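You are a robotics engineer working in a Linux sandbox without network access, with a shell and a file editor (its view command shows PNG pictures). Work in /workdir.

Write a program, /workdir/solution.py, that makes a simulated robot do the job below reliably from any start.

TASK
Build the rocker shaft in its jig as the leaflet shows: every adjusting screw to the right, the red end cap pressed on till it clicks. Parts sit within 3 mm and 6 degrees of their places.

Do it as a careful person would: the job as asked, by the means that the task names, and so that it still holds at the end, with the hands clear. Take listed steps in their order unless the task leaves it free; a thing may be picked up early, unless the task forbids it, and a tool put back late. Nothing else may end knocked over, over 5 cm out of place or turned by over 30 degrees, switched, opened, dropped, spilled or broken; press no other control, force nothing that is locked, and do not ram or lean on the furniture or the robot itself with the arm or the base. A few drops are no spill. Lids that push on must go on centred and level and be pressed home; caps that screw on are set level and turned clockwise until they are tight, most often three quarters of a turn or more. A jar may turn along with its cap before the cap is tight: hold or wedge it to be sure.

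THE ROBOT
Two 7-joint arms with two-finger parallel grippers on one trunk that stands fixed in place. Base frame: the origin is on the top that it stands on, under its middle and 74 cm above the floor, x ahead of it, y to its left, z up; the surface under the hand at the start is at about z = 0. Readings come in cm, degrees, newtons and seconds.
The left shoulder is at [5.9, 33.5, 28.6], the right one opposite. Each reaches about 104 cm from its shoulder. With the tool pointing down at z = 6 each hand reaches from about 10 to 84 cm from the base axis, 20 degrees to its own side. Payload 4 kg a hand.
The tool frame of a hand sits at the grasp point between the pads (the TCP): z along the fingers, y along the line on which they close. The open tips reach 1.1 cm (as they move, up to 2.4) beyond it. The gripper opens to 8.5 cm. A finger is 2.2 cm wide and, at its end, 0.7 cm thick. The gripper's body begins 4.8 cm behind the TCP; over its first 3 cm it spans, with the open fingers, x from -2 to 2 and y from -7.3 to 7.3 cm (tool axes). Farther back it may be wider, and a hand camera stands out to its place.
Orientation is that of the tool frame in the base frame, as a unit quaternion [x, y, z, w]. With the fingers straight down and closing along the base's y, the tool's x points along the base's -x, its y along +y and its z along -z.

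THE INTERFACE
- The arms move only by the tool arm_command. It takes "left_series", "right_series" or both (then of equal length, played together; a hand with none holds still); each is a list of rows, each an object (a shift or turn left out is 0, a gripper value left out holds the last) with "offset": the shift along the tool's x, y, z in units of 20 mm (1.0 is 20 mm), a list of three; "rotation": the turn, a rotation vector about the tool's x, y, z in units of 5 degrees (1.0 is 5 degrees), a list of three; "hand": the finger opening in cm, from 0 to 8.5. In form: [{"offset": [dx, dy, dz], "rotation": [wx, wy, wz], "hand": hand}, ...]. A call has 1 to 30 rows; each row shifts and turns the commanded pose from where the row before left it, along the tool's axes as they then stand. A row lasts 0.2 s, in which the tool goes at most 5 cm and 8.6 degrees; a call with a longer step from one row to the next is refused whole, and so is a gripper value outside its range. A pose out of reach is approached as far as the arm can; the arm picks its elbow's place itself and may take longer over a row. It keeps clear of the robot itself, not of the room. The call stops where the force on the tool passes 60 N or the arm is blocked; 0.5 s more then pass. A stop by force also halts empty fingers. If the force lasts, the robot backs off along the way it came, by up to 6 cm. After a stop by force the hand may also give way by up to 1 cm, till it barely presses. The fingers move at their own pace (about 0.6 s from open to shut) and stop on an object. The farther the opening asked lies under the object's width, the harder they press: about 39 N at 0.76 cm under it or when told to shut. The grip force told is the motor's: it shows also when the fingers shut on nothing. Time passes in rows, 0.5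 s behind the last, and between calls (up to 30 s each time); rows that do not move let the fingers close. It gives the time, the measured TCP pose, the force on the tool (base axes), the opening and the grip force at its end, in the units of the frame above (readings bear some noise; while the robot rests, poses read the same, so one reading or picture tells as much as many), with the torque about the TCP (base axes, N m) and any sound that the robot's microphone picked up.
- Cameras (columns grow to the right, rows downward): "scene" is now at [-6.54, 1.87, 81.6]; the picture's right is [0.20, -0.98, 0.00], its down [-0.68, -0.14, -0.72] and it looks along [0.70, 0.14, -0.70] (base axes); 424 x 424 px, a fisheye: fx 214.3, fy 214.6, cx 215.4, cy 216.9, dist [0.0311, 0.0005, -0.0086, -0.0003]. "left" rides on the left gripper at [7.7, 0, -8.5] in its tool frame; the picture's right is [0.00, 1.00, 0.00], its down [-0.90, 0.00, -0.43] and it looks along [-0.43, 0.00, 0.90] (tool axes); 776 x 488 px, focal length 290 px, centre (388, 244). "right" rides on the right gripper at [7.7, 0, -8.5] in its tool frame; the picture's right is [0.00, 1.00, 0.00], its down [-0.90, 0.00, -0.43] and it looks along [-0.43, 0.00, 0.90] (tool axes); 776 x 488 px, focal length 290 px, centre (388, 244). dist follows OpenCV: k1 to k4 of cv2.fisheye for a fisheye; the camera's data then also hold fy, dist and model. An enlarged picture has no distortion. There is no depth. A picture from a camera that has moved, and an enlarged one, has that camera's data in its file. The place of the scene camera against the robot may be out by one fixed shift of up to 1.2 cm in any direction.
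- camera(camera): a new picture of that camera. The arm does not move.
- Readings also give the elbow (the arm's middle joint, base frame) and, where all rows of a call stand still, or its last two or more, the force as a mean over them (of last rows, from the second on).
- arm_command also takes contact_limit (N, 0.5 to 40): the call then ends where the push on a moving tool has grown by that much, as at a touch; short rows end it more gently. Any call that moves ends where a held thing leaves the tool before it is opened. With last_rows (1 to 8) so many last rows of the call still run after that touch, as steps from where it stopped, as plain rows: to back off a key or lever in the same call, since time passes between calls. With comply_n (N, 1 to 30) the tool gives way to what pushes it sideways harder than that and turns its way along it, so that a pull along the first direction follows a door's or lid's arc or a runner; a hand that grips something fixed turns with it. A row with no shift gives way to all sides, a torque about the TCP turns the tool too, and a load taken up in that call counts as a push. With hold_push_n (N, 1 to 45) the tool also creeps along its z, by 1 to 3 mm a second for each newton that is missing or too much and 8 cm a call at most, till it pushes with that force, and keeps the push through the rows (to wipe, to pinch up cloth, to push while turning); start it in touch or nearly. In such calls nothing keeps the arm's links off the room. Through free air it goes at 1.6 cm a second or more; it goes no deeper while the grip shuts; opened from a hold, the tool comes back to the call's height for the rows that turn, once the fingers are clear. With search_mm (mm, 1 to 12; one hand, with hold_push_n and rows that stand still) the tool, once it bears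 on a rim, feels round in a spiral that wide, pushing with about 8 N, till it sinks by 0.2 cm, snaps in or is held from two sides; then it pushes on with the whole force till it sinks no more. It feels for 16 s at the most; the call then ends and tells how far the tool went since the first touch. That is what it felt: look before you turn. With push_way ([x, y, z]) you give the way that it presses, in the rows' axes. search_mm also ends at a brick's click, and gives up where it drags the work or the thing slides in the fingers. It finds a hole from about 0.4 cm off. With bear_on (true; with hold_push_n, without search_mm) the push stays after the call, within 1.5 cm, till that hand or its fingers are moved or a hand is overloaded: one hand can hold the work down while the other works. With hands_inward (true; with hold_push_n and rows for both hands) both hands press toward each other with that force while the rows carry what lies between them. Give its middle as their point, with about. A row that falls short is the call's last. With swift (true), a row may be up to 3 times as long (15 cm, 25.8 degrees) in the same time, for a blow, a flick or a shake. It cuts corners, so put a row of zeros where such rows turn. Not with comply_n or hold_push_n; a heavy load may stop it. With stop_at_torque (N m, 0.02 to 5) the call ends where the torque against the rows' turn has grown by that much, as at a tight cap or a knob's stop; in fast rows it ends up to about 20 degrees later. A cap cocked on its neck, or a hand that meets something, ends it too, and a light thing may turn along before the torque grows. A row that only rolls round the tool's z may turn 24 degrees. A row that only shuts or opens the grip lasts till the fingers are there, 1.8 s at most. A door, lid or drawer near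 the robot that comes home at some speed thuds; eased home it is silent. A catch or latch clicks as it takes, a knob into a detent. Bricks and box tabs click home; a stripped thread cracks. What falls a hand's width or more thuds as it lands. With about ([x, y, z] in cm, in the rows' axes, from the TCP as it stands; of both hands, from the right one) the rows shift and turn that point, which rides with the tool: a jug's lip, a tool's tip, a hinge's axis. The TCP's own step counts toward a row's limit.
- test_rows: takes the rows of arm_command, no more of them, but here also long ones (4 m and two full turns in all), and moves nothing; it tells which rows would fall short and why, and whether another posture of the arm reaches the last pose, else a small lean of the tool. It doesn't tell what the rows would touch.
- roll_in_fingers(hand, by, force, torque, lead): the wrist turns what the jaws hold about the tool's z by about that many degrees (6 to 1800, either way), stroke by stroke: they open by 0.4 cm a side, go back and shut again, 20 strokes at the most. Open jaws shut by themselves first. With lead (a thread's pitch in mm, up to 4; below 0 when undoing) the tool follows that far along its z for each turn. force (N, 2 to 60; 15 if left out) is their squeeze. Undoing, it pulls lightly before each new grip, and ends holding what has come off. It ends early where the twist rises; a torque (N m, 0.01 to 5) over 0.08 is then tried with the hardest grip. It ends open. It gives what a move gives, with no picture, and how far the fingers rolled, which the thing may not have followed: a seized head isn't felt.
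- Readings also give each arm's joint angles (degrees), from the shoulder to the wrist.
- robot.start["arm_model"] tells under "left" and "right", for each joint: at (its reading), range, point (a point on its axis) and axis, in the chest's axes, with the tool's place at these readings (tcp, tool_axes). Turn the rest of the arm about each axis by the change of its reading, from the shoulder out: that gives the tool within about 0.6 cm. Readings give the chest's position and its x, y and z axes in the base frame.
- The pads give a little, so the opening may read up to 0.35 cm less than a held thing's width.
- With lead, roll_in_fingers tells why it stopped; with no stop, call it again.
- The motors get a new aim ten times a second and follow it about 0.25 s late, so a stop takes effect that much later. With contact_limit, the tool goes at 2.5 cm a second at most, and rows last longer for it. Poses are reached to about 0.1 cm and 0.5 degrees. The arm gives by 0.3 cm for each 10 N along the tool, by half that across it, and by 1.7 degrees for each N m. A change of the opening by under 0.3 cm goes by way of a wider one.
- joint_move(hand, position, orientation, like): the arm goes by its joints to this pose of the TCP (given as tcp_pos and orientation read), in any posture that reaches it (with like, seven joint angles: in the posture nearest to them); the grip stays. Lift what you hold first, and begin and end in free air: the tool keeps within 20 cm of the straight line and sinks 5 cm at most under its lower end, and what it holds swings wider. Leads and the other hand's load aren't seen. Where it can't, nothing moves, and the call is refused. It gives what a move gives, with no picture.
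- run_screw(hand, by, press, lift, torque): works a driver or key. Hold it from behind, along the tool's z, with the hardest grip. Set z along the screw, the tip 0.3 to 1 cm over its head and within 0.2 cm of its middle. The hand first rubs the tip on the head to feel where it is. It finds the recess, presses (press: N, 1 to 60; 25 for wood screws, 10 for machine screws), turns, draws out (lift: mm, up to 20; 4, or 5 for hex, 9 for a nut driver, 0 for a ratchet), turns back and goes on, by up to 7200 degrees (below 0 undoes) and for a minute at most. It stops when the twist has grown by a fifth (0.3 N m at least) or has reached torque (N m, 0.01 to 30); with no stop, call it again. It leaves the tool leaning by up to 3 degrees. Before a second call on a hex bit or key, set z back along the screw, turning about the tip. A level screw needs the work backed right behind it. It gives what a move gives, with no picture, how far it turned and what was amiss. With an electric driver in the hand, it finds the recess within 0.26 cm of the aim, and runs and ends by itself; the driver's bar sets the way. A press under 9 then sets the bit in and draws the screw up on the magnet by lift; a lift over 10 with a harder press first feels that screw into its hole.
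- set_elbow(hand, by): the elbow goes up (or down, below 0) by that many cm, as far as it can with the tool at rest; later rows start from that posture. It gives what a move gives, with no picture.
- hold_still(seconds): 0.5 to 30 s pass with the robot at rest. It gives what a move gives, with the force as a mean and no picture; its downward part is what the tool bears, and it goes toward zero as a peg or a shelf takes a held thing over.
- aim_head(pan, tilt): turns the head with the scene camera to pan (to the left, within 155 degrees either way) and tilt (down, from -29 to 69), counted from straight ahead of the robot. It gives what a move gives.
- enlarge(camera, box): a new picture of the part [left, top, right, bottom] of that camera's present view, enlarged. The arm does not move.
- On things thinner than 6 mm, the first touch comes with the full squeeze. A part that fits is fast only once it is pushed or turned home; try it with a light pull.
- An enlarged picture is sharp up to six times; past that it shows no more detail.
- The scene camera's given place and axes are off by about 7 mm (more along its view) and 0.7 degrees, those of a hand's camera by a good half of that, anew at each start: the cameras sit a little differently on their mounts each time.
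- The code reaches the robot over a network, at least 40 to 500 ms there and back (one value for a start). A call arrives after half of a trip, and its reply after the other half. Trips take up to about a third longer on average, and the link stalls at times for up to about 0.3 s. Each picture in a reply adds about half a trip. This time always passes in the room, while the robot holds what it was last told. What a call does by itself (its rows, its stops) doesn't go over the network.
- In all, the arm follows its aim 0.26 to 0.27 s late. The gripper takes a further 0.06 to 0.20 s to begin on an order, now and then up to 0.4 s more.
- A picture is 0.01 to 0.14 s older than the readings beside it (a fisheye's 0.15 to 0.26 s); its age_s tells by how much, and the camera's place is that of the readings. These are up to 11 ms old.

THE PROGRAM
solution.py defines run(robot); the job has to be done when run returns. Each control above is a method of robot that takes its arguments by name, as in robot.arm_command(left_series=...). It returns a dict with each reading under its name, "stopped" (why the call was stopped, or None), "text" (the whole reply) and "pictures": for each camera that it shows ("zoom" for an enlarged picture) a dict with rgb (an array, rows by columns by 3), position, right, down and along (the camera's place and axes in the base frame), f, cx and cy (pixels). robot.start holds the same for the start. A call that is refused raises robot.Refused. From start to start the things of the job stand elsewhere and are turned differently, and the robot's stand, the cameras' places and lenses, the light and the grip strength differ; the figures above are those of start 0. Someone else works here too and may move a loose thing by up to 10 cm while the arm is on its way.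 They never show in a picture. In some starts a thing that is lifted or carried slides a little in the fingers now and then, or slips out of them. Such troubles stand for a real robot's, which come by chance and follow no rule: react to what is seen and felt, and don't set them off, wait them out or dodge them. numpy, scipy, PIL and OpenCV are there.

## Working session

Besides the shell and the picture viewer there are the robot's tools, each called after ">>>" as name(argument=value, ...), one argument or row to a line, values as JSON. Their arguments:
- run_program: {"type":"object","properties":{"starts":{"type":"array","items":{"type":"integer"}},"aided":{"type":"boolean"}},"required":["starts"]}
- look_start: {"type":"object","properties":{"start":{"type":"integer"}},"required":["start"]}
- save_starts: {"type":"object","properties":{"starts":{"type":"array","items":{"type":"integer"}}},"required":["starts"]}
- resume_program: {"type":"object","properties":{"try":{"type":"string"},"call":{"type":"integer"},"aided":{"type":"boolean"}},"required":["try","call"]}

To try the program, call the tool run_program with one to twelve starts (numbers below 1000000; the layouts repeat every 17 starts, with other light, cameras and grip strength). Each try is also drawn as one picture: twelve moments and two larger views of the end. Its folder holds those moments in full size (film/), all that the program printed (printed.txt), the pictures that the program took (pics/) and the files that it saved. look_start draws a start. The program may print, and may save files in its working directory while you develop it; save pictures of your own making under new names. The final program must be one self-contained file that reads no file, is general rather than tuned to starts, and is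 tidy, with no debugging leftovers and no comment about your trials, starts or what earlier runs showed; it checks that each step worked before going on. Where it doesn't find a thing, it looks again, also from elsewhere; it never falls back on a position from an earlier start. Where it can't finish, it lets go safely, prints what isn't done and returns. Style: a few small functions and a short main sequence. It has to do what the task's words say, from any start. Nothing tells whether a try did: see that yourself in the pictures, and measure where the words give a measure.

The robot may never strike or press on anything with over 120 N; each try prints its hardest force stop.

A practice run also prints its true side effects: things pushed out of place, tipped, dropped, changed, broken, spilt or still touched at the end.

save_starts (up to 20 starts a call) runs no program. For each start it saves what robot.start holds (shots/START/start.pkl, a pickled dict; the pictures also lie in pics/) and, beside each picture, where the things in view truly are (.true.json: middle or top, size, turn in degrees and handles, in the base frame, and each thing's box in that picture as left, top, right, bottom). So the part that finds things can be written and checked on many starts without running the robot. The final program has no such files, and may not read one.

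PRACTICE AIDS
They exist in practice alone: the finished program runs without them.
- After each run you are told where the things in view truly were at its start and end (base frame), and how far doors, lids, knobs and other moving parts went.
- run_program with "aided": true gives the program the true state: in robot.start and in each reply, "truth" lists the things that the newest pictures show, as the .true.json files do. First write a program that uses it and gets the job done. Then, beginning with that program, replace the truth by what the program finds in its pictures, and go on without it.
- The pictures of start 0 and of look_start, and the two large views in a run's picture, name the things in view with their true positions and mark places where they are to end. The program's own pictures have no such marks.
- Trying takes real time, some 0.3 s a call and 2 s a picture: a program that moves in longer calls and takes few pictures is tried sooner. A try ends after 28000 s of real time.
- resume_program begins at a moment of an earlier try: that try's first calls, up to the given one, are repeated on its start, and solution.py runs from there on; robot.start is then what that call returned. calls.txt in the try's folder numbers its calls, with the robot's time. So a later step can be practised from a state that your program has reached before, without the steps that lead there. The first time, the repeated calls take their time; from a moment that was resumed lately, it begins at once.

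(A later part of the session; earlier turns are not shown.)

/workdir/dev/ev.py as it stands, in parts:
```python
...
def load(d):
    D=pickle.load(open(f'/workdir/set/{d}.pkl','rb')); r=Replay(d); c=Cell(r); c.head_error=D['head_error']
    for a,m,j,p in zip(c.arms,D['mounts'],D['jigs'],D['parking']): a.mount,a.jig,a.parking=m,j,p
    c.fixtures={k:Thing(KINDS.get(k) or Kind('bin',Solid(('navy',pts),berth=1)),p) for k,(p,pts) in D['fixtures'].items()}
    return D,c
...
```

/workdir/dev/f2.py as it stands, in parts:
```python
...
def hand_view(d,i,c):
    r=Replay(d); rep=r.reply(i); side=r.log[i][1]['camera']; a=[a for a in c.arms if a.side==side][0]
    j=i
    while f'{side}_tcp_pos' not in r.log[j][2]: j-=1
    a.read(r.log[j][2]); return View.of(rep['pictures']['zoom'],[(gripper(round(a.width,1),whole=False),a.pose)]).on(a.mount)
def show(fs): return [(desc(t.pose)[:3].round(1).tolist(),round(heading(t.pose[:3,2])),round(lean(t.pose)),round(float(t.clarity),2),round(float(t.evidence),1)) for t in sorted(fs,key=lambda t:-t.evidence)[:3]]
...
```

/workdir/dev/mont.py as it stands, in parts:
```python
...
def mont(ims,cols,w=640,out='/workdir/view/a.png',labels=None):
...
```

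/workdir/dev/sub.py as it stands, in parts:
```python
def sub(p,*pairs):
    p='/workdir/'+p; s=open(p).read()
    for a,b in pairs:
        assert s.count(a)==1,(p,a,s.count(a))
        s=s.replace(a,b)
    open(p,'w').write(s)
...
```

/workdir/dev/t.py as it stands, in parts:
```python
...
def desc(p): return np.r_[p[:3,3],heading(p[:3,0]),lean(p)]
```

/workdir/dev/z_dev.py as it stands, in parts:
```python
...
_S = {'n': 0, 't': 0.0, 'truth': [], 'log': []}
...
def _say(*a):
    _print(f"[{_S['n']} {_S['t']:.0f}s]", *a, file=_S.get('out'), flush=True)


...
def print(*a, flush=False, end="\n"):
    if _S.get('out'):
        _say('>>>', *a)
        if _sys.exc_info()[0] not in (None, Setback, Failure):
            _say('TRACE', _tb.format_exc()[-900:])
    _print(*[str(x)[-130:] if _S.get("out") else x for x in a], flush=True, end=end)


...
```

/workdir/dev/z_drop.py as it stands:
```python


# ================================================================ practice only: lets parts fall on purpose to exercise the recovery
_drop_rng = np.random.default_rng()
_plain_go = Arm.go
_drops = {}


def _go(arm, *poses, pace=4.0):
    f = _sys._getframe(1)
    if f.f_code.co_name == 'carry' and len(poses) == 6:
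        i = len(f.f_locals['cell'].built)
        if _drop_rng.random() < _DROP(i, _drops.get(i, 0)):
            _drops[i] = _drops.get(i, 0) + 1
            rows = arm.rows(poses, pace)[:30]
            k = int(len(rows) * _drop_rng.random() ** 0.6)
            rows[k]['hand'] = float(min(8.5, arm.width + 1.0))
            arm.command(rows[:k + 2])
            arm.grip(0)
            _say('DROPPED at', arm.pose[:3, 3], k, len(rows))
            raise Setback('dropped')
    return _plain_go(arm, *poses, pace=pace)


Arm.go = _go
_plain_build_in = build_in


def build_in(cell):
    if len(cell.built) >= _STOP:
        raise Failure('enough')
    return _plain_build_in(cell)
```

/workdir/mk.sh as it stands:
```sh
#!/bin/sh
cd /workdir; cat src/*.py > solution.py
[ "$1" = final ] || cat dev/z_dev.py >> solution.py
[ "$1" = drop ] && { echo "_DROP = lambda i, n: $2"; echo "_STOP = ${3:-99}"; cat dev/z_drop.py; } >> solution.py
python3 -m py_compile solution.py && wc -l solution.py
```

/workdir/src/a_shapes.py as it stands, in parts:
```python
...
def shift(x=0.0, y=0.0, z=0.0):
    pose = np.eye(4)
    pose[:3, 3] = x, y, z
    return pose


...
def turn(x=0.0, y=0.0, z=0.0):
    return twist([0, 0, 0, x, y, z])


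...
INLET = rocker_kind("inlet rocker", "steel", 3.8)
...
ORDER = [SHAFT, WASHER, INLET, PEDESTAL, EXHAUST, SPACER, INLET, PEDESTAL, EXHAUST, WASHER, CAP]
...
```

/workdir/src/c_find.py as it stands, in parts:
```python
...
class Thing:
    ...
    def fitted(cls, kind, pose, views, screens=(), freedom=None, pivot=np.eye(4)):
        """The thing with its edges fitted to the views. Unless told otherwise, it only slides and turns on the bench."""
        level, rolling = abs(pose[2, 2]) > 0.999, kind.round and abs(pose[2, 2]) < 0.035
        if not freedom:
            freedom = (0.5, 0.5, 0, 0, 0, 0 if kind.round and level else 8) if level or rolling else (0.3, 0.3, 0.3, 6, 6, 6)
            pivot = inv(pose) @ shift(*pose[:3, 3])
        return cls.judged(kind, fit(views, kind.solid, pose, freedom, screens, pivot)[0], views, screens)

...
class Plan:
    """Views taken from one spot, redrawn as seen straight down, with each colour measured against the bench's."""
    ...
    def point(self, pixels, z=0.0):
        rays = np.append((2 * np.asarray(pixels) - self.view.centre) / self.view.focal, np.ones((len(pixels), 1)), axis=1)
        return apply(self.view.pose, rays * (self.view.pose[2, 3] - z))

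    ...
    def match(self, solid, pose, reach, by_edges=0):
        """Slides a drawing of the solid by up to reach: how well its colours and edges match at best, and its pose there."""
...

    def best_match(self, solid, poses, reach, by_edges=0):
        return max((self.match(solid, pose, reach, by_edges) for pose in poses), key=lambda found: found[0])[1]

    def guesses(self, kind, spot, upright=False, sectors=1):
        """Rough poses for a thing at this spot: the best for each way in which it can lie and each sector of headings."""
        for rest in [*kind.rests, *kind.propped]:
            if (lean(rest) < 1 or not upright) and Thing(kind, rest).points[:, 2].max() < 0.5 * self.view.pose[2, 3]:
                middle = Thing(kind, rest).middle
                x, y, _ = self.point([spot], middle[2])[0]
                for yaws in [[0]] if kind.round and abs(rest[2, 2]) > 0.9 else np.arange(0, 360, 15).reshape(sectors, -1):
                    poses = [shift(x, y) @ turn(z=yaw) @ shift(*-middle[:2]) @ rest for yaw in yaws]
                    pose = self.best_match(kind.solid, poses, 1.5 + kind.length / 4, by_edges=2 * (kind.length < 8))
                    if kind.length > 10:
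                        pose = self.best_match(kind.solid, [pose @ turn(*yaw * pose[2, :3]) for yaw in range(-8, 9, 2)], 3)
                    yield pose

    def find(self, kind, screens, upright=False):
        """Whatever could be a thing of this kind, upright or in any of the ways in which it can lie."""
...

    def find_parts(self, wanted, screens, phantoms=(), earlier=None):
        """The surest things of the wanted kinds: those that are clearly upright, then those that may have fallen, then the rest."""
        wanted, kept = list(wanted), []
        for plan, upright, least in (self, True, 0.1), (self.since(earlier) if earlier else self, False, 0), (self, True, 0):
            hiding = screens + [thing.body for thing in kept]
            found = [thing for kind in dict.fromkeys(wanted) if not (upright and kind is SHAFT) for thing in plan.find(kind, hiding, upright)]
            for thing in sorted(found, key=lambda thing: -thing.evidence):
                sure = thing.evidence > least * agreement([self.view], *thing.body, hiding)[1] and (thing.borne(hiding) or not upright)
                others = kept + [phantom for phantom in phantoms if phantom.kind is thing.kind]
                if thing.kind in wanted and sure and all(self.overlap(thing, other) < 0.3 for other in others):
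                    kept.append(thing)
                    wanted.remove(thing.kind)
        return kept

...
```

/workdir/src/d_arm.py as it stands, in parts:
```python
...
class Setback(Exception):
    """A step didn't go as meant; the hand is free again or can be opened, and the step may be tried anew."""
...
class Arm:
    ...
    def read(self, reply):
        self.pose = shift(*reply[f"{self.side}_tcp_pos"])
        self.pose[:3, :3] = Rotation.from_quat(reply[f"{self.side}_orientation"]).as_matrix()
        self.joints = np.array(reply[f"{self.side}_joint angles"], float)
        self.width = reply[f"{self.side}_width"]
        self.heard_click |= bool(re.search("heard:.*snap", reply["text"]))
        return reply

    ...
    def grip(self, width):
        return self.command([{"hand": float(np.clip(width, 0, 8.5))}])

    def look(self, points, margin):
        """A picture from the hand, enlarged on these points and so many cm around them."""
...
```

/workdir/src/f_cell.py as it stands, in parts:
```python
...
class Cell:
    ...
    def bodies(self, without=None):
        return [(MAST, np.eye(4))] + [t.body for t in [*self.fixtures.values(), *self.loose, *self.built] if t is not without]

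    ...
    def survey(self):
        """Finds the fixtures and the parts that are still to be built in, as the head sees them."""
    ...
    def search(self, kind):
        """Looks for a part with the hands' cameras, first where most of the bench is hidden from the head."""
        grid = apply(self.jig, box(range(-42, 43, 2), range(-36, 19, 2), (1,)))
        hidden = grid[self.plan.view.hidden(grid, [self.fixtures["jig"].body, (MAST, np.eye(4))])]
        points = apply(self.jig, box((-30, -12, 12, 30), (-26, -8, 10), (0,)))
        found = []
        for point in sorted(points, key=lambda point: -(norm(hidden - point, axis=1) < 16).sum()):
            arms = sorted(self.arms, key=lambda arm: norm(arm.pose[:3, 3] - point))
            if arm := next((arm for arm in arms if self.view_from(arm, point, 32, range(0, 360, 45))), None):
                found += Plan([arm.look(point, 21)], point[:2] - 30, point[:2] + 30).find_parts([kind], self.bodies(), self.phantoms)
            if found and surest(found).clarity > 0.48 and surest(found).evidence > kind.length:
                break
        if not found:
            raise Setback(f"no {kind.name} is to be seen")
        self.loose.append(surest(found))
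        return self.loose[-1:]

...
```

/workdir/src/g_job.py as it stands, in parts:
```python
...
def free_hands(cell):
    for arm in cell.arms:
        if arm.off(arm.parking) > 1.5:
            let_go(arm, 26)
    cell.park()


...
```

View /workdir/view/a.png

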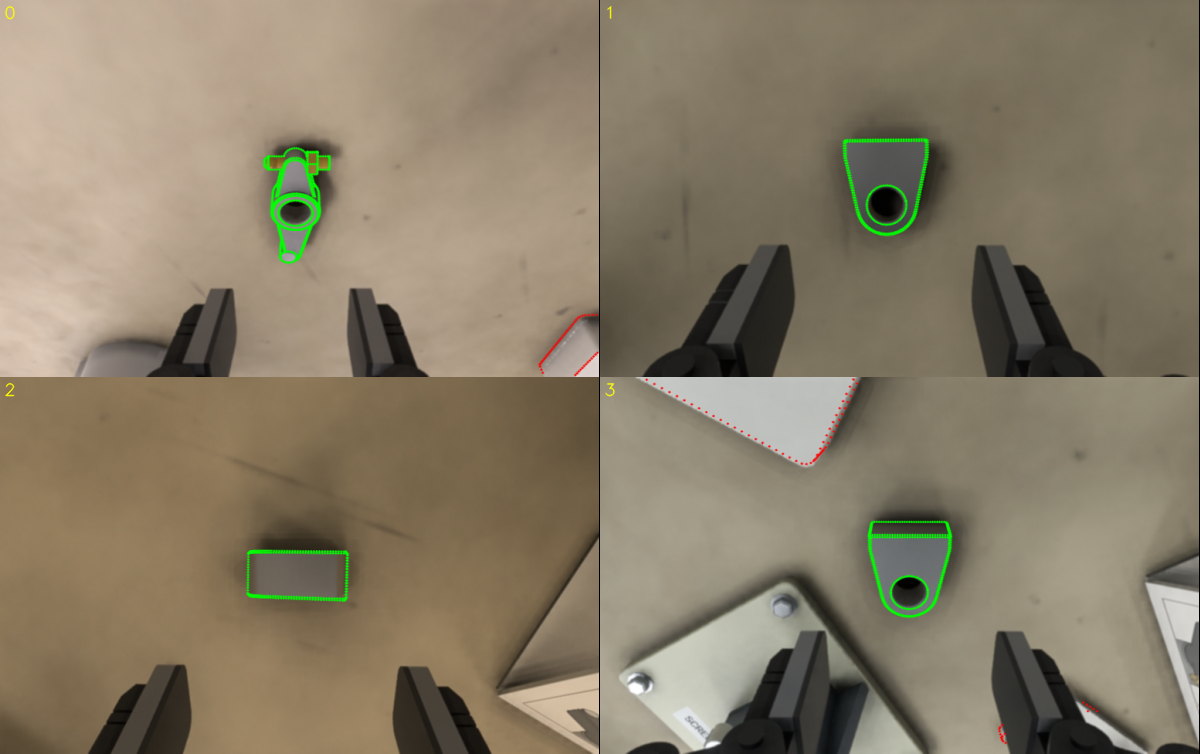

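```bash
cd /workdir/dev && cat > q10.py <<'E'
import glob,re,numpy as np,collections
R=collections.defaultdict(list); W=[]
for d in sorted(glob.glob('/workdir/runs/02[0-7]*')+glob.glob('/workdir/runs/019*')):
    try: ls=open(d+'/dev.txt').read().split('\n')
    except: continue
    for l in ls:
        m=re.match(r'\[(\d+) \d+s\] (examine|on_shaft YES) (.*?) \[(.*?)\] c(\S+) TRUE \[(.*?)\]',l)
        if m:
            p=np.array(m[4].split(),float)[:3]; t=np.array(m[6].split(','),float)
            (R[m[2][:4],m[3]] if np.linalg.norm(p-t)<1.2 else W).append(float(m[5]))
for k,v in sorted(R.items()): print(k,len(v),np.sort(v)[:6],np.median(v))
print('wrong',sorted(W))
E
python3 q10.py; cat > q11.py <<'E'
from ev import *
d='027_start97'; D,c=load(d); v=hand_view(d,403,c); p=np.array([27.2,45.3,.8]); pl=Plan([v],p[:2]-18,p[:2]+18); k=INLET
for w in 0,2,4,8:
    ps=[shift(*p[:2])@turn(z=y)@k.rests[0] for y in range(60,120,15)]; q=pl.best_match(k.solid,ps,3.4,w); print(w,desc(q),pl.match(k.solid,q,0)[0],pl.match(k.solid,q,0,1)[0],show([Thing.fitted(k,q,[v])]))
mont([np.clip(pl.features[...,[1,2,0]]*128+128,0,255).astype(np.uint8),pl.view.rgb[...,::-1].astype(np.uint8)],2,300)
E
python3 q11.py
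```

```text
('exam', 'end cap') 42 [0.51 0.52 0.52 0.54 0.54 0.56] 0.6
('exam', 'exhaust rocker') 69 [0.51 0.52 0.52 0.53 0.53 0.54] 0.59
('exam', 'inlet rocker') 92 [0.47 0.48 0.48 0.5  0.51 0.51] 0.56
('exam', 'pedestal') 70 [0.4  0.42 0.42 0.43 0.43 0.45] 0.53
('exam', 'shaft') 75 [0.41 0.43 0.44 0.46 0.46 0.47] 0.58
('exam', 'spacer') 39 [0.44 0.44 0.44 0.45 0.47 0.47] 0.53
('exam', 'washer') 73 [0.49 0.49 0.51 0.51 0.51 0.52] 0.56
('on_s', 'end cap') 27 [0.59 0.6  0.6  0.6  0.6  0.6 ] 0.62
('on_s', 'exhaust rocker') 101 [0.57 0.58 0.59 0.6  0.6  0.6 ] 0.64
('on_s', 'inlet rocker') 111 [0.54 0.54 0.54 0.55 0.56 0.56] 0.6
('on_s', 'pedestal') 53 [0.48 0.5  0.51 0.51 0.52 0.52] 0.58
('on_s', 'shaft') 39 [0.55 0.59 0.6  0.62 0.62 0.62] 0.66
('on_s', 'spacer') 28 [0.6  0.61 0.61 0.61 0.62 0.62] 0.635
('on_s', 'washer') 54 [0.61 0.63 0.63 0.63 0.63 0.63] 0.66
wrong [0.38, 0.39, 0.39, 0.39, 0.39, 0.39, 0.39, 0.4, 0.4, 0.41, 0.42, 0.42, 0.42, 0.43, 0.43, 0.43, 0.44, 0.44, 0.44, 0.44, 0.44, 0.45, 0.45, 0.45, 0.45, 0.46, 0.46, 0.46, 0.47, 0.47, 0.48, 0.49]
0 [27.39 45.87  0.8  75.    0.  ] 0.5846073627471924 1.2415740489959717 [([27.4, 45.7, 0.8], 0, 0, 0.52, 15.2)]
2 [27.58 45.87  0.8  75.    0.  ] 0.5019014477729797 1.20939040184021 [([27.7, 45.9, 0.8], 0, 0, 0.31, 3.2)]
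4 [27.58 45.87  0.8  75.    0.  ] 0.5019014477729797 1.20939040184021 [([27.7, 45.9, 0.8], 0, 0, 0.31, 3.2)]
8 [27.58 45.87  0.8  75.    0.  ] 0.5019014477729797 1.20939040184021 [([27.7, 45.9, 0.8], 0, 0, 0.31, 3.2)]
```

```bash
cd /workdir/dev && python3 - <<'E'
from sub import *
sub('src/c_find.py',("""                    pose = self.best_match(kind.solid, poses, 1.5 + kind.length / 4, by_edges=2 * (kind.length < 8))
                    if kind.length > 10:
                        pose = self.best_match(kind.solid, [pose @ turn(*yaw * pose[2, :3]) for yaw in range(-8, 9, 2)], 3)
                    yield pose
""","""                    pose = self.best_match(kind, poses, 1.5 + kind.length / 4)
                    poses = [pose @ turn(*yaw * pose[2, :3]) for yaw in np.linspace(-9, 9, 7 if kind.length < 10 else 11)]
                    yield self.best_match(kind, poses, kind.length / 6) if len(yaws) > 1 else pose
"""),
("""    def best_match(self, solid, poses, reach, by_edges=0):
        return max((self.match(solid, pose, reach, by_edges) for pose in poses), key=lambda found: found[0])[1]
""","""    def best_match(self, kind, poses, reach):
        return max((self.match(kind.solid, pose, reach, 2 * (kind.length < 8)) for pose in poses), key=lambda found: found[0])[1]
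"""))
sub('src/f_cell.py',("""                found += Plan([arm.look(point, 21)], point[:2] - 30, point[:2] + 30).find_parts([kind], self.bodies(), self.phantoms)
""","""                found += [replace(thing, evidence=thing.evidence / 2 ** sum(norm(thing.place - other.place) < 3 for other in self.phantoms))
                          for thing in Plan([arm.look(point, 21)], point[:2] - 30, point[:2] + 30).find(kind, self.bodies())]
"""))
sub('src/c_find.py',("def find_parts(self, wanted, screens, phantoms=(), earlier=None):","def find_parts(self, wanted, screens, phantoms, earlier):"))
s=open('z_drop.py').read()
s=s.replace("""        if _drop_rng.random() < _DROP(i, _drops.get(i, 0)):
""","""        _S['late'] = -_DROP(i, _drops.get(i, 0)) > _drop_rng.random() and f.f_locals['job'].goal.final
        if _drop_rng.random() < _DROP(i, _drops.get(i, 0)):
""").replace("""    return _plain_go(arm""","""    if f.f_code.co_name == 'settle' and _sys._getframe(2).f_code.co_name == 'lower' and _S.pop('late', False):
        i = len(_sys._getframe(2).f_locals['cell'].built)
        _drops[i] = _drops.get(i, 0) + 1
        if _drop_rng.random() < 0.5:
            _plain_go(arm, *poses, pace=pace)
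        arm.grip(arm.width + 1.0)
        arm.grip(0)
        _say('DROPPED late at', arm.pose[:3, 3])
        raise Setback('dropped')
    return _plain_go(arm""")
s+='''

_plain_insist = insist


def insist(cell, step, tries):
    try:
        return _plain_insist(cell, step, min(tries, 8))
    except Failure as e:
        if step is not build_in or str(e) == 'enough' or not cell.built or len(cell.built) >= len(ORDER) - 1:
            raise
        _say('GIVEN UP', ORDER.pop(len(cell.built)).name, e)
        free_hands(cell)
        cell.survey()
        return insist(cell, step, tries)
'''
open('z_drop.py','w').write(s)
E
cd /workdir; grep -h "on_shaft NO" runs/02*/dev.txt | sed 's/.*NO \([a-z]*\).* c\(0\.[0-9]*\) .*/\1 \2/' | sort | awk '{a[$1]=a[$1]" "$2} END {for (k in a) print k, substr(a[k],length(a[k])-39)}'; grep -h -B3 "slipped out" runs/019*/dev.txt runs/02[012]*/dev.txt | grep -v "^--" | awk '{print $3}' | paste - - - - | sort | uniq -c;  ./mk.sh drop "-1.0 * (i > 0 and n == 0)"
```

```text
end  0.29 0.32 0.40
spacer  0.30 0.32 0.33 0.33 0.35
washer  0.39 0.45 0.45 0.45 0.46 0.48
shaft  0.18 0.18 0.19 0.22 0.23 0.24 0.24 0.25
inlet  0.23 0.24 0.27 0.27 0.27 0.28 0.28 0.29
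pedestal  0.31 0.32 0.34 0.34 0.34 0.34 0.35 0.35
exhaust  0.25 0.27 0.27 0.28 0.29 0.29 0.30 0.31
      7 choose_job	take	arm_command	>>>
1829 solution.py
```

>>> run_program(
  starts=[106,107,108],
  aided=true,
)

```text
start 106: the program ran to its end; ended at 2791 s after 1156 calls; force stops 0; side effects: none; picture: runs/031_start106/film.png
truly, at the start (base frame, cm): rocker shaft middle [35.9, -0.8, 9.1], turned -54.0 degrees; thrust washer middle [38.4, -15.4, 1.8], turned -44.0 degrees; inlet rocker middle [3.3, 12.4, 0.8], turned 28.0 degrees; rocker pedestal middle [-6.4, -11.6, 1.0], turned -177.0 degrees; exhaust rocker middle [17.5, -28.0, 0.8], turned -47.0 degrees; inlet rocker middle [1.0, -19.2, 0.8], turned -5.0 degrees; rocker pedestal middle [32.5, -34.3, 1.0], turned -61.0 degrees; exhaust rocker middle [32.0, -49.6, 0.8], turned 1.0 degrees; thrust washer middle [42.5, -19.2, 1.8], turned -44.0 degrees; end cap middle [44.6, -27.5, 0.7], turned 171.0 degrees; leaflet middle [65.8, -13.6, 13.3], turned -31.0 degrees; shaft holder middle [35.9, -0.8, 1.5], turned -54.0 degrees; washer holder middle [40.5, -17.3, 1.1], turned -44.0 degrees
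truly, at the end (base frame, cm): rocker shaft middle [32.7, -31.6, 2.3], turned -179.0 degrees; thrust washer middle [32.5, -26.1, 1.4], turned 177.0 degrees; inlet rocker middle [33.3, -33.5, 2.4], turned 178.0 degrees; rocker pedestal middle [42.9, -8.7, 1.8], turned 16.0 degrees; exhaust rocker middle [32.9, -29.2, 1.8], turned -180.0 degrees; spacer tube middle [32.7, -31.6, 2.2], turned 24.0 degrees; inlet rocker middle [33.0, -27.5, 1.5], turned -179.0 degrees; rocker pedestal middle [32.9, -36.6, 2.3], turned 3.0 degrees; exhaust rocker middle [33.2, -38.4, 3.4], turned 179.0 degrees; thrust washer middle [32.5, -26.5, 1.4], turned -178.0 degrees; end cap middle [36.4, -36.5, 1.3], turned 92.0 degrees
Setback: the washer slipped out.
Setback: the arm has no free way.
Setback: the inlet rocker slipped out.
Setback: the pedestal slipped out.
Setback: the pedestal had to be drawn into free room.
Setback: the pedestal had to be drawn into free room.
Setback: the pedestal has moved.
Setback: the fingers didn't get hold of the pedestal.
Setback: the pedestal is no longer where it was seen.
Setback: the pedestal had to be drawn into free room.
Setback: the pedestal has moved.
Setback: the spacer has moved.
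Setback: the spacer slipped out.
Setback: the fingers met something at the spacer.
Setback: the inlet rocker slipped out.
Setback: the pedestal slipped out.
Setback: the pedestal is no longer where it was seen.
Setback: the pedestal is no longer where it was seen.
Setback: the pedestal had to be drawn into free room.
Setback: the exhaust rocker slipped out.
Setback: no washer is to be seen.
Setback: no washer is to be seen.
Setback: no washer is to be seen.
Setback: no washer is to be seen.
Setback: no washer is to be seen.
Setback: no washer is to be seen.
Setback: no washer is to be seen.
Setback: no washer is to be seen.
Setback: the end cap slipped out.
Setback: the end cap wouldn't go on.
Not done: the shaft has come out of the jig. Not built in: end cap.

start 107: the program ran to its end; ended at 3123 s after 1656 calls; force stops 0; side effects: none; picture: runs/031_start107/film.png
truly, at the start (base frame, cm): rocker shaft middle [23.8, -1.9, 9.1], turned -49.0 degrees; thrust washer middle [52.1, -19.9, 1.8], turned -34.0 degrees; inlet rocker middle [7.7, 7.3, 0.8], turned -39.0 degrees; rocker pedestal middle [-4.1, -10.1, 1.0], turned -17.0 degrees; exhaust rocker middle [50.8, -33.5, 0.8], turned -141.0 degrees; spacer tube middle [29.4, 9.1, 1.1], turned 25.0 degrees; inlet rocker middle [11.2, -25.2, 0.8], turned -30.0 degrees; rocker pedestal middle [28.7, -30.6, 1.0], turned 70.0 degrees; exhaust rocker middle [50.5, -53.5, 0.8], turned -28.0 degrees; thrust washer middle [56.8, -23.1, 1.8], turned -34.0 degrees; end cap middle [43.8, -11.3, 0.7], turned -134.0 degrees; washer holder middle [54.5, -21.5, 1.1], turned -34.0 degrees; leaflet middle [75.3, -12.5, 13.3], turned -34.0 degrees; shaft holder middle [23.8, -1.9, 1.5], turned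 -49.0 degrees
truly, at the end (base frame, cm): rocker shaft middle [33.2, -17.7, 10.1], turned -55.0 degrees; thrust washer middle [33.2, -17.7, 4.5], turned -34.0 degrees; inlet rocker middle [32.8, -17.4, 13.3], turned -49.0 degrees; rocker pedestal middle [33.8, -17.1, 15.1], turned -45.0 degrees; exhaust rocker middle [33.0, -17.6, 9.5], turned -50.0 degrees; spacer tube middle [33.2, -17.7, 11.4], turned 40.0 degrees; inlet rocker middle [32.9, -17.3, 5.9], turned -58.0 degrees; rocker pedestal middle [33.8, -17.2, 7.7], turned -46.0 degrees; exhaust rocker middle [33.0, -17.6, 16.9], turned -45.0 degrees; thrust washer middle [33.2, -17.7, 4.9], turned -28.0 degrees; end cap middle [34.3, -14.8, 16.9], turned 111.0 degrees; blue bench bin middle [26.9, 42.4, 3.8], turned -42.0 degrees
Setback: the washer slipped out.
Setback: the inlet rocker slipped out.
Setback: the inlet rocker doesn't sit in its place.
Setback: the inlet rocker doesn't sit in its place.
Setback: the inlet rocker doesn't sit in its place.
Setback: the pedestal slipped out.
Setback: the exhaust rocker slipped out.
Setback: the spacer slipped out.
Setback: the spacer doesn't sit in its place.
Setback: the inlet rocker slipped out.
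Setback: the pedestal slipped out.
Setback: the pedestal is no longer where it was seen.
Setback: the fingers didn't get hold of the pedestal.
Setback: the pedestal has moved.
Setback: the pedestal has moved.
Setback: the pedestal has moved.
Setback: the pedestal has moved.
Setback: the pedestal has moved.
Setback: the exhaust rocker doesn't sit in its place.
Setback: the exhaust rocker doesn't sit in its place.
Setback: the exhaust rocker doesn't sit in its place.
Setback: the exhaust rocker doesn't sit in its place.
Setback: the exhaust rocker doesn't sit in its place.
Setback: the exhaust rocker doesn't sit in its place.
Setback: the exhaust rocker doesn't sit in its place.
Setback: the exhaust rocker doesn't sit in its place.
Setback: no washer is to be seen.
Setback: the washer is no longer where it was seen.
Setback: the washer is no longer where it was seen.
Setback: no washer is to be seen.
Setback: the washer is no longer where it was seen.
Setback: the washer is no longer where it was seen.
Setback: the washer is no longer where it was seen.
Setback: the fingers didn't get hold of the washer.
Setback: the end cap wouldn't go on.
Setback: the end cap doesn't sit in its place.
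Setback: stopped in row 5 (right hand): the arm was blocked; the commanded pose is now the measured one.
Setback: no end cap is to be seen.
Setback: no end cap is to be seen.
Setback: no end cap is to be seen.
Setback: no end cap is to be seen.
Setback: no end cap is to be seen.
Not done: no end cap is to be seen. Not built in: end cap.

start 108: the program ran to its end; ended at 2181 s after 1177 calls; force stops 0; side effects: none; picture: runs/031_start108/film.png
truly, at the start (base frame, cm): rocker shaft middle [48.4, 14.6, 9.1], turned -112.0 degrees; thrust washer middle [41.6, -7.3, 1.8], turned -83.0 degrees; inlet rocker middle [7.6, 19.9, 0.8], turned 30.0 degrees; rocker pedestal middle [14.5, 8.6, 1.0], turned 94.0 degrees; exhaust rocker middle [26.0, -26.9, 0.8], turned 85.0 degrees; spacer tube middle [20.5, 20.2, 1.1], turned 26.0 degrees; inlet rocker middle [35.2, 15.3, 0.8], turned 28.0 degrees; rocker pedestal middle [22.8, -18.4, 1.0], turned 68.0 degrees; exhaust rocker middle [33.7, -39.6, 0.8], turned -15.0 degrees; thrust washer middle [42.4, -12.8, 1.8], turned -83.0 degrees; end cap middle [33.3, -16.1, 0.7], turned 136.0 degrees; shaft holder middle [48.4, 14.6, 1.5], turned -112.0 degrees; leaflet middle [61.3, -23.9, 13.3], turned -92.0 degrees; washer holder middle [42.0, -10.0, 1.1], turned -83.0 degrees
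truly, at the end (base frame, cm): rocker shaft middle [34.9, -10.7, 3.8], turned 175.0 degrees; thrust washer middle [33.9, -5.5, 4.6], turned 117.0 degrees; inlet rocker middle [35.7, -14.2, 3.8], turned 156.0 degrees; rocker pedestal middle [37.0, -16.6, 2.6], turned -15.0 degrees; exhaust rocker middle [34.8, -10.5, 4.0], turned 106.0 degrees; spacer tube middle [35.3, -12.3, 3.5], turned 7.0 degrees; inlet rocker middle [34.0, -7.0, 4.8], turned 50.0 degrees; rocker pedestal middle [35.2, -8.5, 3.7], turned 174.0 degrees; exhaust rocker middle [36.0, -24.2, 0.8], turned 156.0 degrees; thrust washer middle [33.9, -5.9, 4.5], turned 97.0 degrees; end cap middle [33.7, -15.8, 0.7], turned 127.0 degrees
Setback: the washer slipped out.
Setback: the inlet rocker slipped out.
Setback: the pedestal slipped out.
Setback: the pedestal doesn't sit in its place.
Setback: the exhaust rocker slipped out.
Setback: the exhaust rocker doesn't sit in its place.
Setback: the spacer slipped out.
Setback: the inlet rocker slipped out.
Setback: the pedestal slipped out.
Setback: the pedestal doesn't sit in its place.
Setback: the pedestal doesn't sit in its place.
Setback: the pedestal doesn't sit in its place.
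Setback: the pedestal doesn't sit in its place.
Setback: the pedestal doesn't sit in its place.
Setback: the pedestal doesn't sit in its place.
Setback: the exhaust rocker slipped out.
Setback: no washer is to be seen.
Setback: no washer is to be seen.
Setback: no washer is to be seen.
Setback: no washer is to be seen.
Setback: no washer is to be seen.
Setback: no washer is to be seen.
Setback: no washer is to be seen.
Setback: no washer is to be seen.
Setback: dropped.
Setback: the end cap wouldn't go on.
Not done: the shaft has come out of the jig. Not built in: end cap.
```

```bash
cd /workdir; ./mk.sh final >/dev/null; cat > dev/lg2.sh <<'E'
#!/bin/sh
# lg2.sh RUN from to: drops, checks and setbacks only
awk -v from=${2:-41} -v to=${3:-99999} '{n=substr($1,2)+0} n>=from && n<=to && /^\[/' /workdir/runs/$1/dev.txt | grep "DROPPED\|on_shaft\|>>>\|GIVEN\|set_right\|press_home\|thud\|blocked\|slide_free\|examine" | grep -v "slipped out" | sed "s/  */ /g; s/ ([0-9.]*)$//; s/ each .*//; s/ rocker//; s/ [0-9]*s\]/]/; s/on_shaft //; s/>>> Setback: the/>/; s/\(\.[0-9]\)[0-9]/\1/g; s/, /,/g" | cut -c1-${4:-120}
E
chmod +x dev/lg2.sh; sed -i 's/; s\/\\(\\.\[0-9\]\\)\[0-9\]\/\\1\/g//' dev/lg2.sh; dev/lg2.sh 031_start108 60 | grep -v "examine\|no washer" | head -90
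```

```text
[66] YES shaft [ 30.97 -1.03 10.23 -90.16 0.07] c0.69 TRUE [31.0,-1.0,10.1] -120.0 0 dz 0.13 dyaw 0.0
[85] DROPPED late at [31.1 -1.06 21.14]
[99] NO washer [ 31.05 -0.94 4.69 -90.16 0.04] c0.46 TRUE [31.0,-1.1,17.6] -92.0 26 dz 0.19 dyaw 0.0
[120] YES washer [ 30.97 -0.98 4.91 -90.16 0.21] c0.64 TRUE [31.0,-1.0,4.9] -83.0 0 dz 0.41 dyaw -0.0
[138] DROPPED late at [30.99 -0.91 21.59]
[153] YES inlet [ 31.04 -1.02 5.89 -90.8 0.19] c0.61 TRUE [31.0,-0.5,5.9] -91.0 0 dz 0.39 dyaw -0.6
[174] DROPPED late at [33.41 -0.95 21.67]
[188] NO pedestal [ 31.03 -0.95 8.44 -89.79 0.2 ] c0.30 TRUE [32.7,1.1,8.7] -79.0 97 dz 1.14 dyaw 0.4
[209] YES pedestal [ 31.04 -0.95 11.81 -91.99 0.31] c0.51 TRUE [31.8,-1.0,11.9] -92.0 2 dz 4.51 dyaw -1.8
[223] YES pedestal [ 31.02 -1.01 11.86 -88.61 0.36] c0.54 TRUE [31.8,-1.0,11.8] -91.0 2 dz 4.56 dyaw 1.5
[226] set_right right
[228] YES pedestal [ 31.03 -1.02 11.78 -90.46 0.81] c0.57 TRUE [31.8,-1.0,11.8] -91.0 2 dz 4.48 dyaw -0.3
[228] > pedestal doesn't sit in its place.
[244] YES pedestal [ 31.03 -1.03 11.78 -91.86 0.61] c0.61 TRUE [31.8,-1.0,11.8] -91.0 2 dz 4.48 dyaw -1.7
[258] YES pedestal [ 31.04 -0.97 11.74 -92.28 0.39] c0.51 TRUE [31.8,-0.9,11.8] -90.0 2 dz 4.44 dyaw -2.1
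[261] set_right right
[263] YES pedestal [ 31.06 -0.97 7.67 -87.5 0.3 ] c0.54 TRUE [31.8,-0.9,7.7] -89.0 1 dz 0.37 dyaw 2.7
[281] arm_command STOP None ['heard: thud']
[282] DROPPED late at [30.88 -1.2 22.28]
[296] YES exhaust [ 31. -1.01 9.48 -57.26 0.35] c0.67 TRUE [30.8,-0.8,9.5] -57.0 0 dz 0.38 dyaw 32.9
[308] YES exhaust [ 30.95 -1.07 9.57 -57.65 0.11] c0.63 TRUE [30.8,-0.8,9.5] -57.0 0 dz 0.47 dyaw 32.5
[311] set_right left
[313] YES exhaust [ 30.94 -1.04 9.61 -90.81 0.27] c0.62 TRUE [30.9,-0.8,9.5] -90.0 0 dz 0.51 dyaw -0.6
[313] > exhaust doesn't sit in its place.
[327] YES exhaust [ 31.03 -1.04 9.47 -90.75 0.23] c0.68 TRUE [30.9,-0.8,9.5] -90.0 0 dz 0.37 dyaw -0.6
[348] DROPPED late at [31.1 -1. 21.53]
[362] YES spacer [ 31.01 -0.99 11.45 -90.16 0.07] c0.61 TRUE [31.0,-1.0,11.4] 25.0 0 dz 0.45 dyaw -0.0
[383] DROPPED late at [31.03 -0.53 22.07]
[398] YES inlet [ 31.05 -0.98 13.25 -98.78 0.32] c0.62 TRUE [31.0,-0.5,13.3] -98.0 0 dz 0.35 dyaw -8.6
[409] NO inlet [ 31.06 -0.97 12.96 -108.07 0.24] c0.38 TRUE [31.0,-0.5,13.3] -100.0 0 dz 0.06 dyaw -17.9
[412] set_right left
[414] YES inlet [ 31.06 -1.02 13.24 -93.18 0.4 ] c0.59 TRUE [31.0,-0.5,13.3] -93.0 0 dz 0.34 dyaw -3.0
[433] DROPPED late at [31.09 -0.83 22.27]
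[448] YES pedestal [ 31.1 -0.99 17.99 -90.9 0.5 ] c0.42 TRUE [32.0,-1.0,18.1] 90.0 167 dz 3.29 dyaw -0.7
[459] NO pedestal [ 31.03 -1.02 18.06 -90.86 0.34] c0.40 TRUE [31.9,-1.0,18.1] 89.0 168 dz 3.36 dyaw -0.7
[462] set_right left
[464] NO pedestal [ 31.11 -1.01 17.88 -91.27 0.66] c0.42 TRUE [32.0,-1.0,18.0] 89.0 168 dz 3.18 dyaw -1.1
[464] > pedestal doesn't sit in its place.
[478] YES pedestal [ 31.09 -1. 17.91 -91.55 0.73] c0.43 TRUE [32.0,-1.0,18.0] 89.0 168 dz 3.21 dyaw -1.4
[488] NO pedestal [ 31.04 -1.04 17.99 -90.84 0.64] c0.42 TRUE [32.0,-1.1,18.0] 89.0 168 dz 3.29 dyaw -0.7
[491] set_right left
[493] YES pedestal [ 31.11 -1.02 17.88 -91.37 0.6 ] c0.43 TRUE [31.9,-1.0,18.0] 89.0 168 dz 3.18 dyaw -1.2
[493] > pedestal doesn't sit in its place.
[507] YES pedestal [ 31.08 -1.02 17.91 -91.52 0.62] c0.44 TRUE [31.9,-1.0,18.0] 89.0 168 dz 3.21 dyaw -1.4
[517] YES pedestal [ 31.05 -1.04 17.98 -90.56 0.74] c0.42 TRUE [32.0,-1.1,18.0] 88.0 168 dz 3.28 dyaw -0.4
[520] set_right left
[522] YES pedestal [ 31.09 -1.03 17.9 -91.64 0.55] c0.44 TRUE [31.9,-1.0,18.0] 89.0 169 dz 3.20 dyaw -1.5
[522] > pedestal doesn't sit in its place.
[536] YES pedestal [ 31.09 -1.02 17.9 -91.85 0.55] c0.46 TRUE [31.9,-1.0,18.0] 89.0 169 dz 3.20 dyaw -1.7
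[546] YES pedestal [ 31.03 -0.98 17.99 -90.81 0.49] c0.44 TRUE [31.9,-1.0,18.0] 89.0 169 dz 3.29 dyaw -0.7
[549] set_right left
[551] YES pedestal [ 31.11 -1.02 17.86 -90.79 0.24] c0.46 TRUE [31.9,-1.0,18.0] 89.0 171 dz 3.16 dyaw -0.6
[551] > pedestal doesn't sit in its place.
[565] YES pedestal [ 31.09 -1.02 17.89 -91.05 0.26] c0.47 TRUE [31.9,-1.0,18.0] 89.0 171 dz 3.19 dyaw -0.9
[575] YES pedestal [ 31.05 -1.07 17.99 -90.92 0.55] c0.44 TRUE [31.9,-1.1,18.0] 89.0 171 dz 3.29 dyaw -0.8
[578] set_right left
[580] YES pedestal [ 31.12 -1.04 17.82 -92.06 0.66] c0.50 TRUE [31.9,-1.0,17.9] 88.0 172 dz 3.12 dyaw -1.9
[580] > pedestal doesn't sit in its place.
[594] YES pedestal [ 31.09 -1.02 17.86 -92.4 0.56] c0.49 TRUE [31.9,-1.0,17.9] 88.0 172 dz 3.16 dyaw -2.2
[604] YES pedestal [ 31.03 -1.03 17.92 -91.16 0.78] c0.47 TRUE [31.9,-1.0,17.9] 88.0 172 dz 3.22 dyaw -1.0
[607] set_right left
[609] YES pedestal [ 31.11 -1.03 17.71 -92.45 0.46] c0.53 TRUE [31.9,-1.0,17.8] 88.0 174 dz 3.01 dyaw -2.3
[609] > pedestal doesn't sit in its place.
[623] YES pedestal [ 31.07 -1.01 17.8 -92.98 1.07] c0.54 TRUE [31.9,-1.0,17.8] 88.0 174 dz 3.10 dyaw -2.8
[634] YES pedestal [ 31.08 -0.9 17.68 -91.3 0.25] c0.50 TRUE [31.9,-1.0,17.8] 88.0 174 dz 2.98 dyaw -1.1
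[637] set_right left
[639] YES pedestal [ 31.05 -0.92 15.06 -92.04 0.05] c0.51 TRUE [31.8,-1.1,15.1] 88.0 180 dz 0.36 dyaw -1.9
[656] DROPPED late at [30.97 -1.42 21.79]
[670] YES exhaust [ 31.03 -1.05 16.91 -92.49 0.37] c0.68 TRUE [30.9,-0.8,16.9] -92.0 0 dz 0.41 dyaw -2.3
[1095] DROPPED late at [31. -1.29 21.49]
[1097] >>> Setback: dropped.
[1110] NO end cap [ 31.02 -0.99 18.12 -90.16 0.13] c0.39 TRUE [33.5,-15.0,0.7] 135.0 0 dz 0.02 dyaw -0.0
[1158] > end cap wouldn't go on.
[1160] arm_command STOP None ['heard: thud']
[1173] >>> Not done: the shaft has come out of the jig. Not built in: end cap.
```

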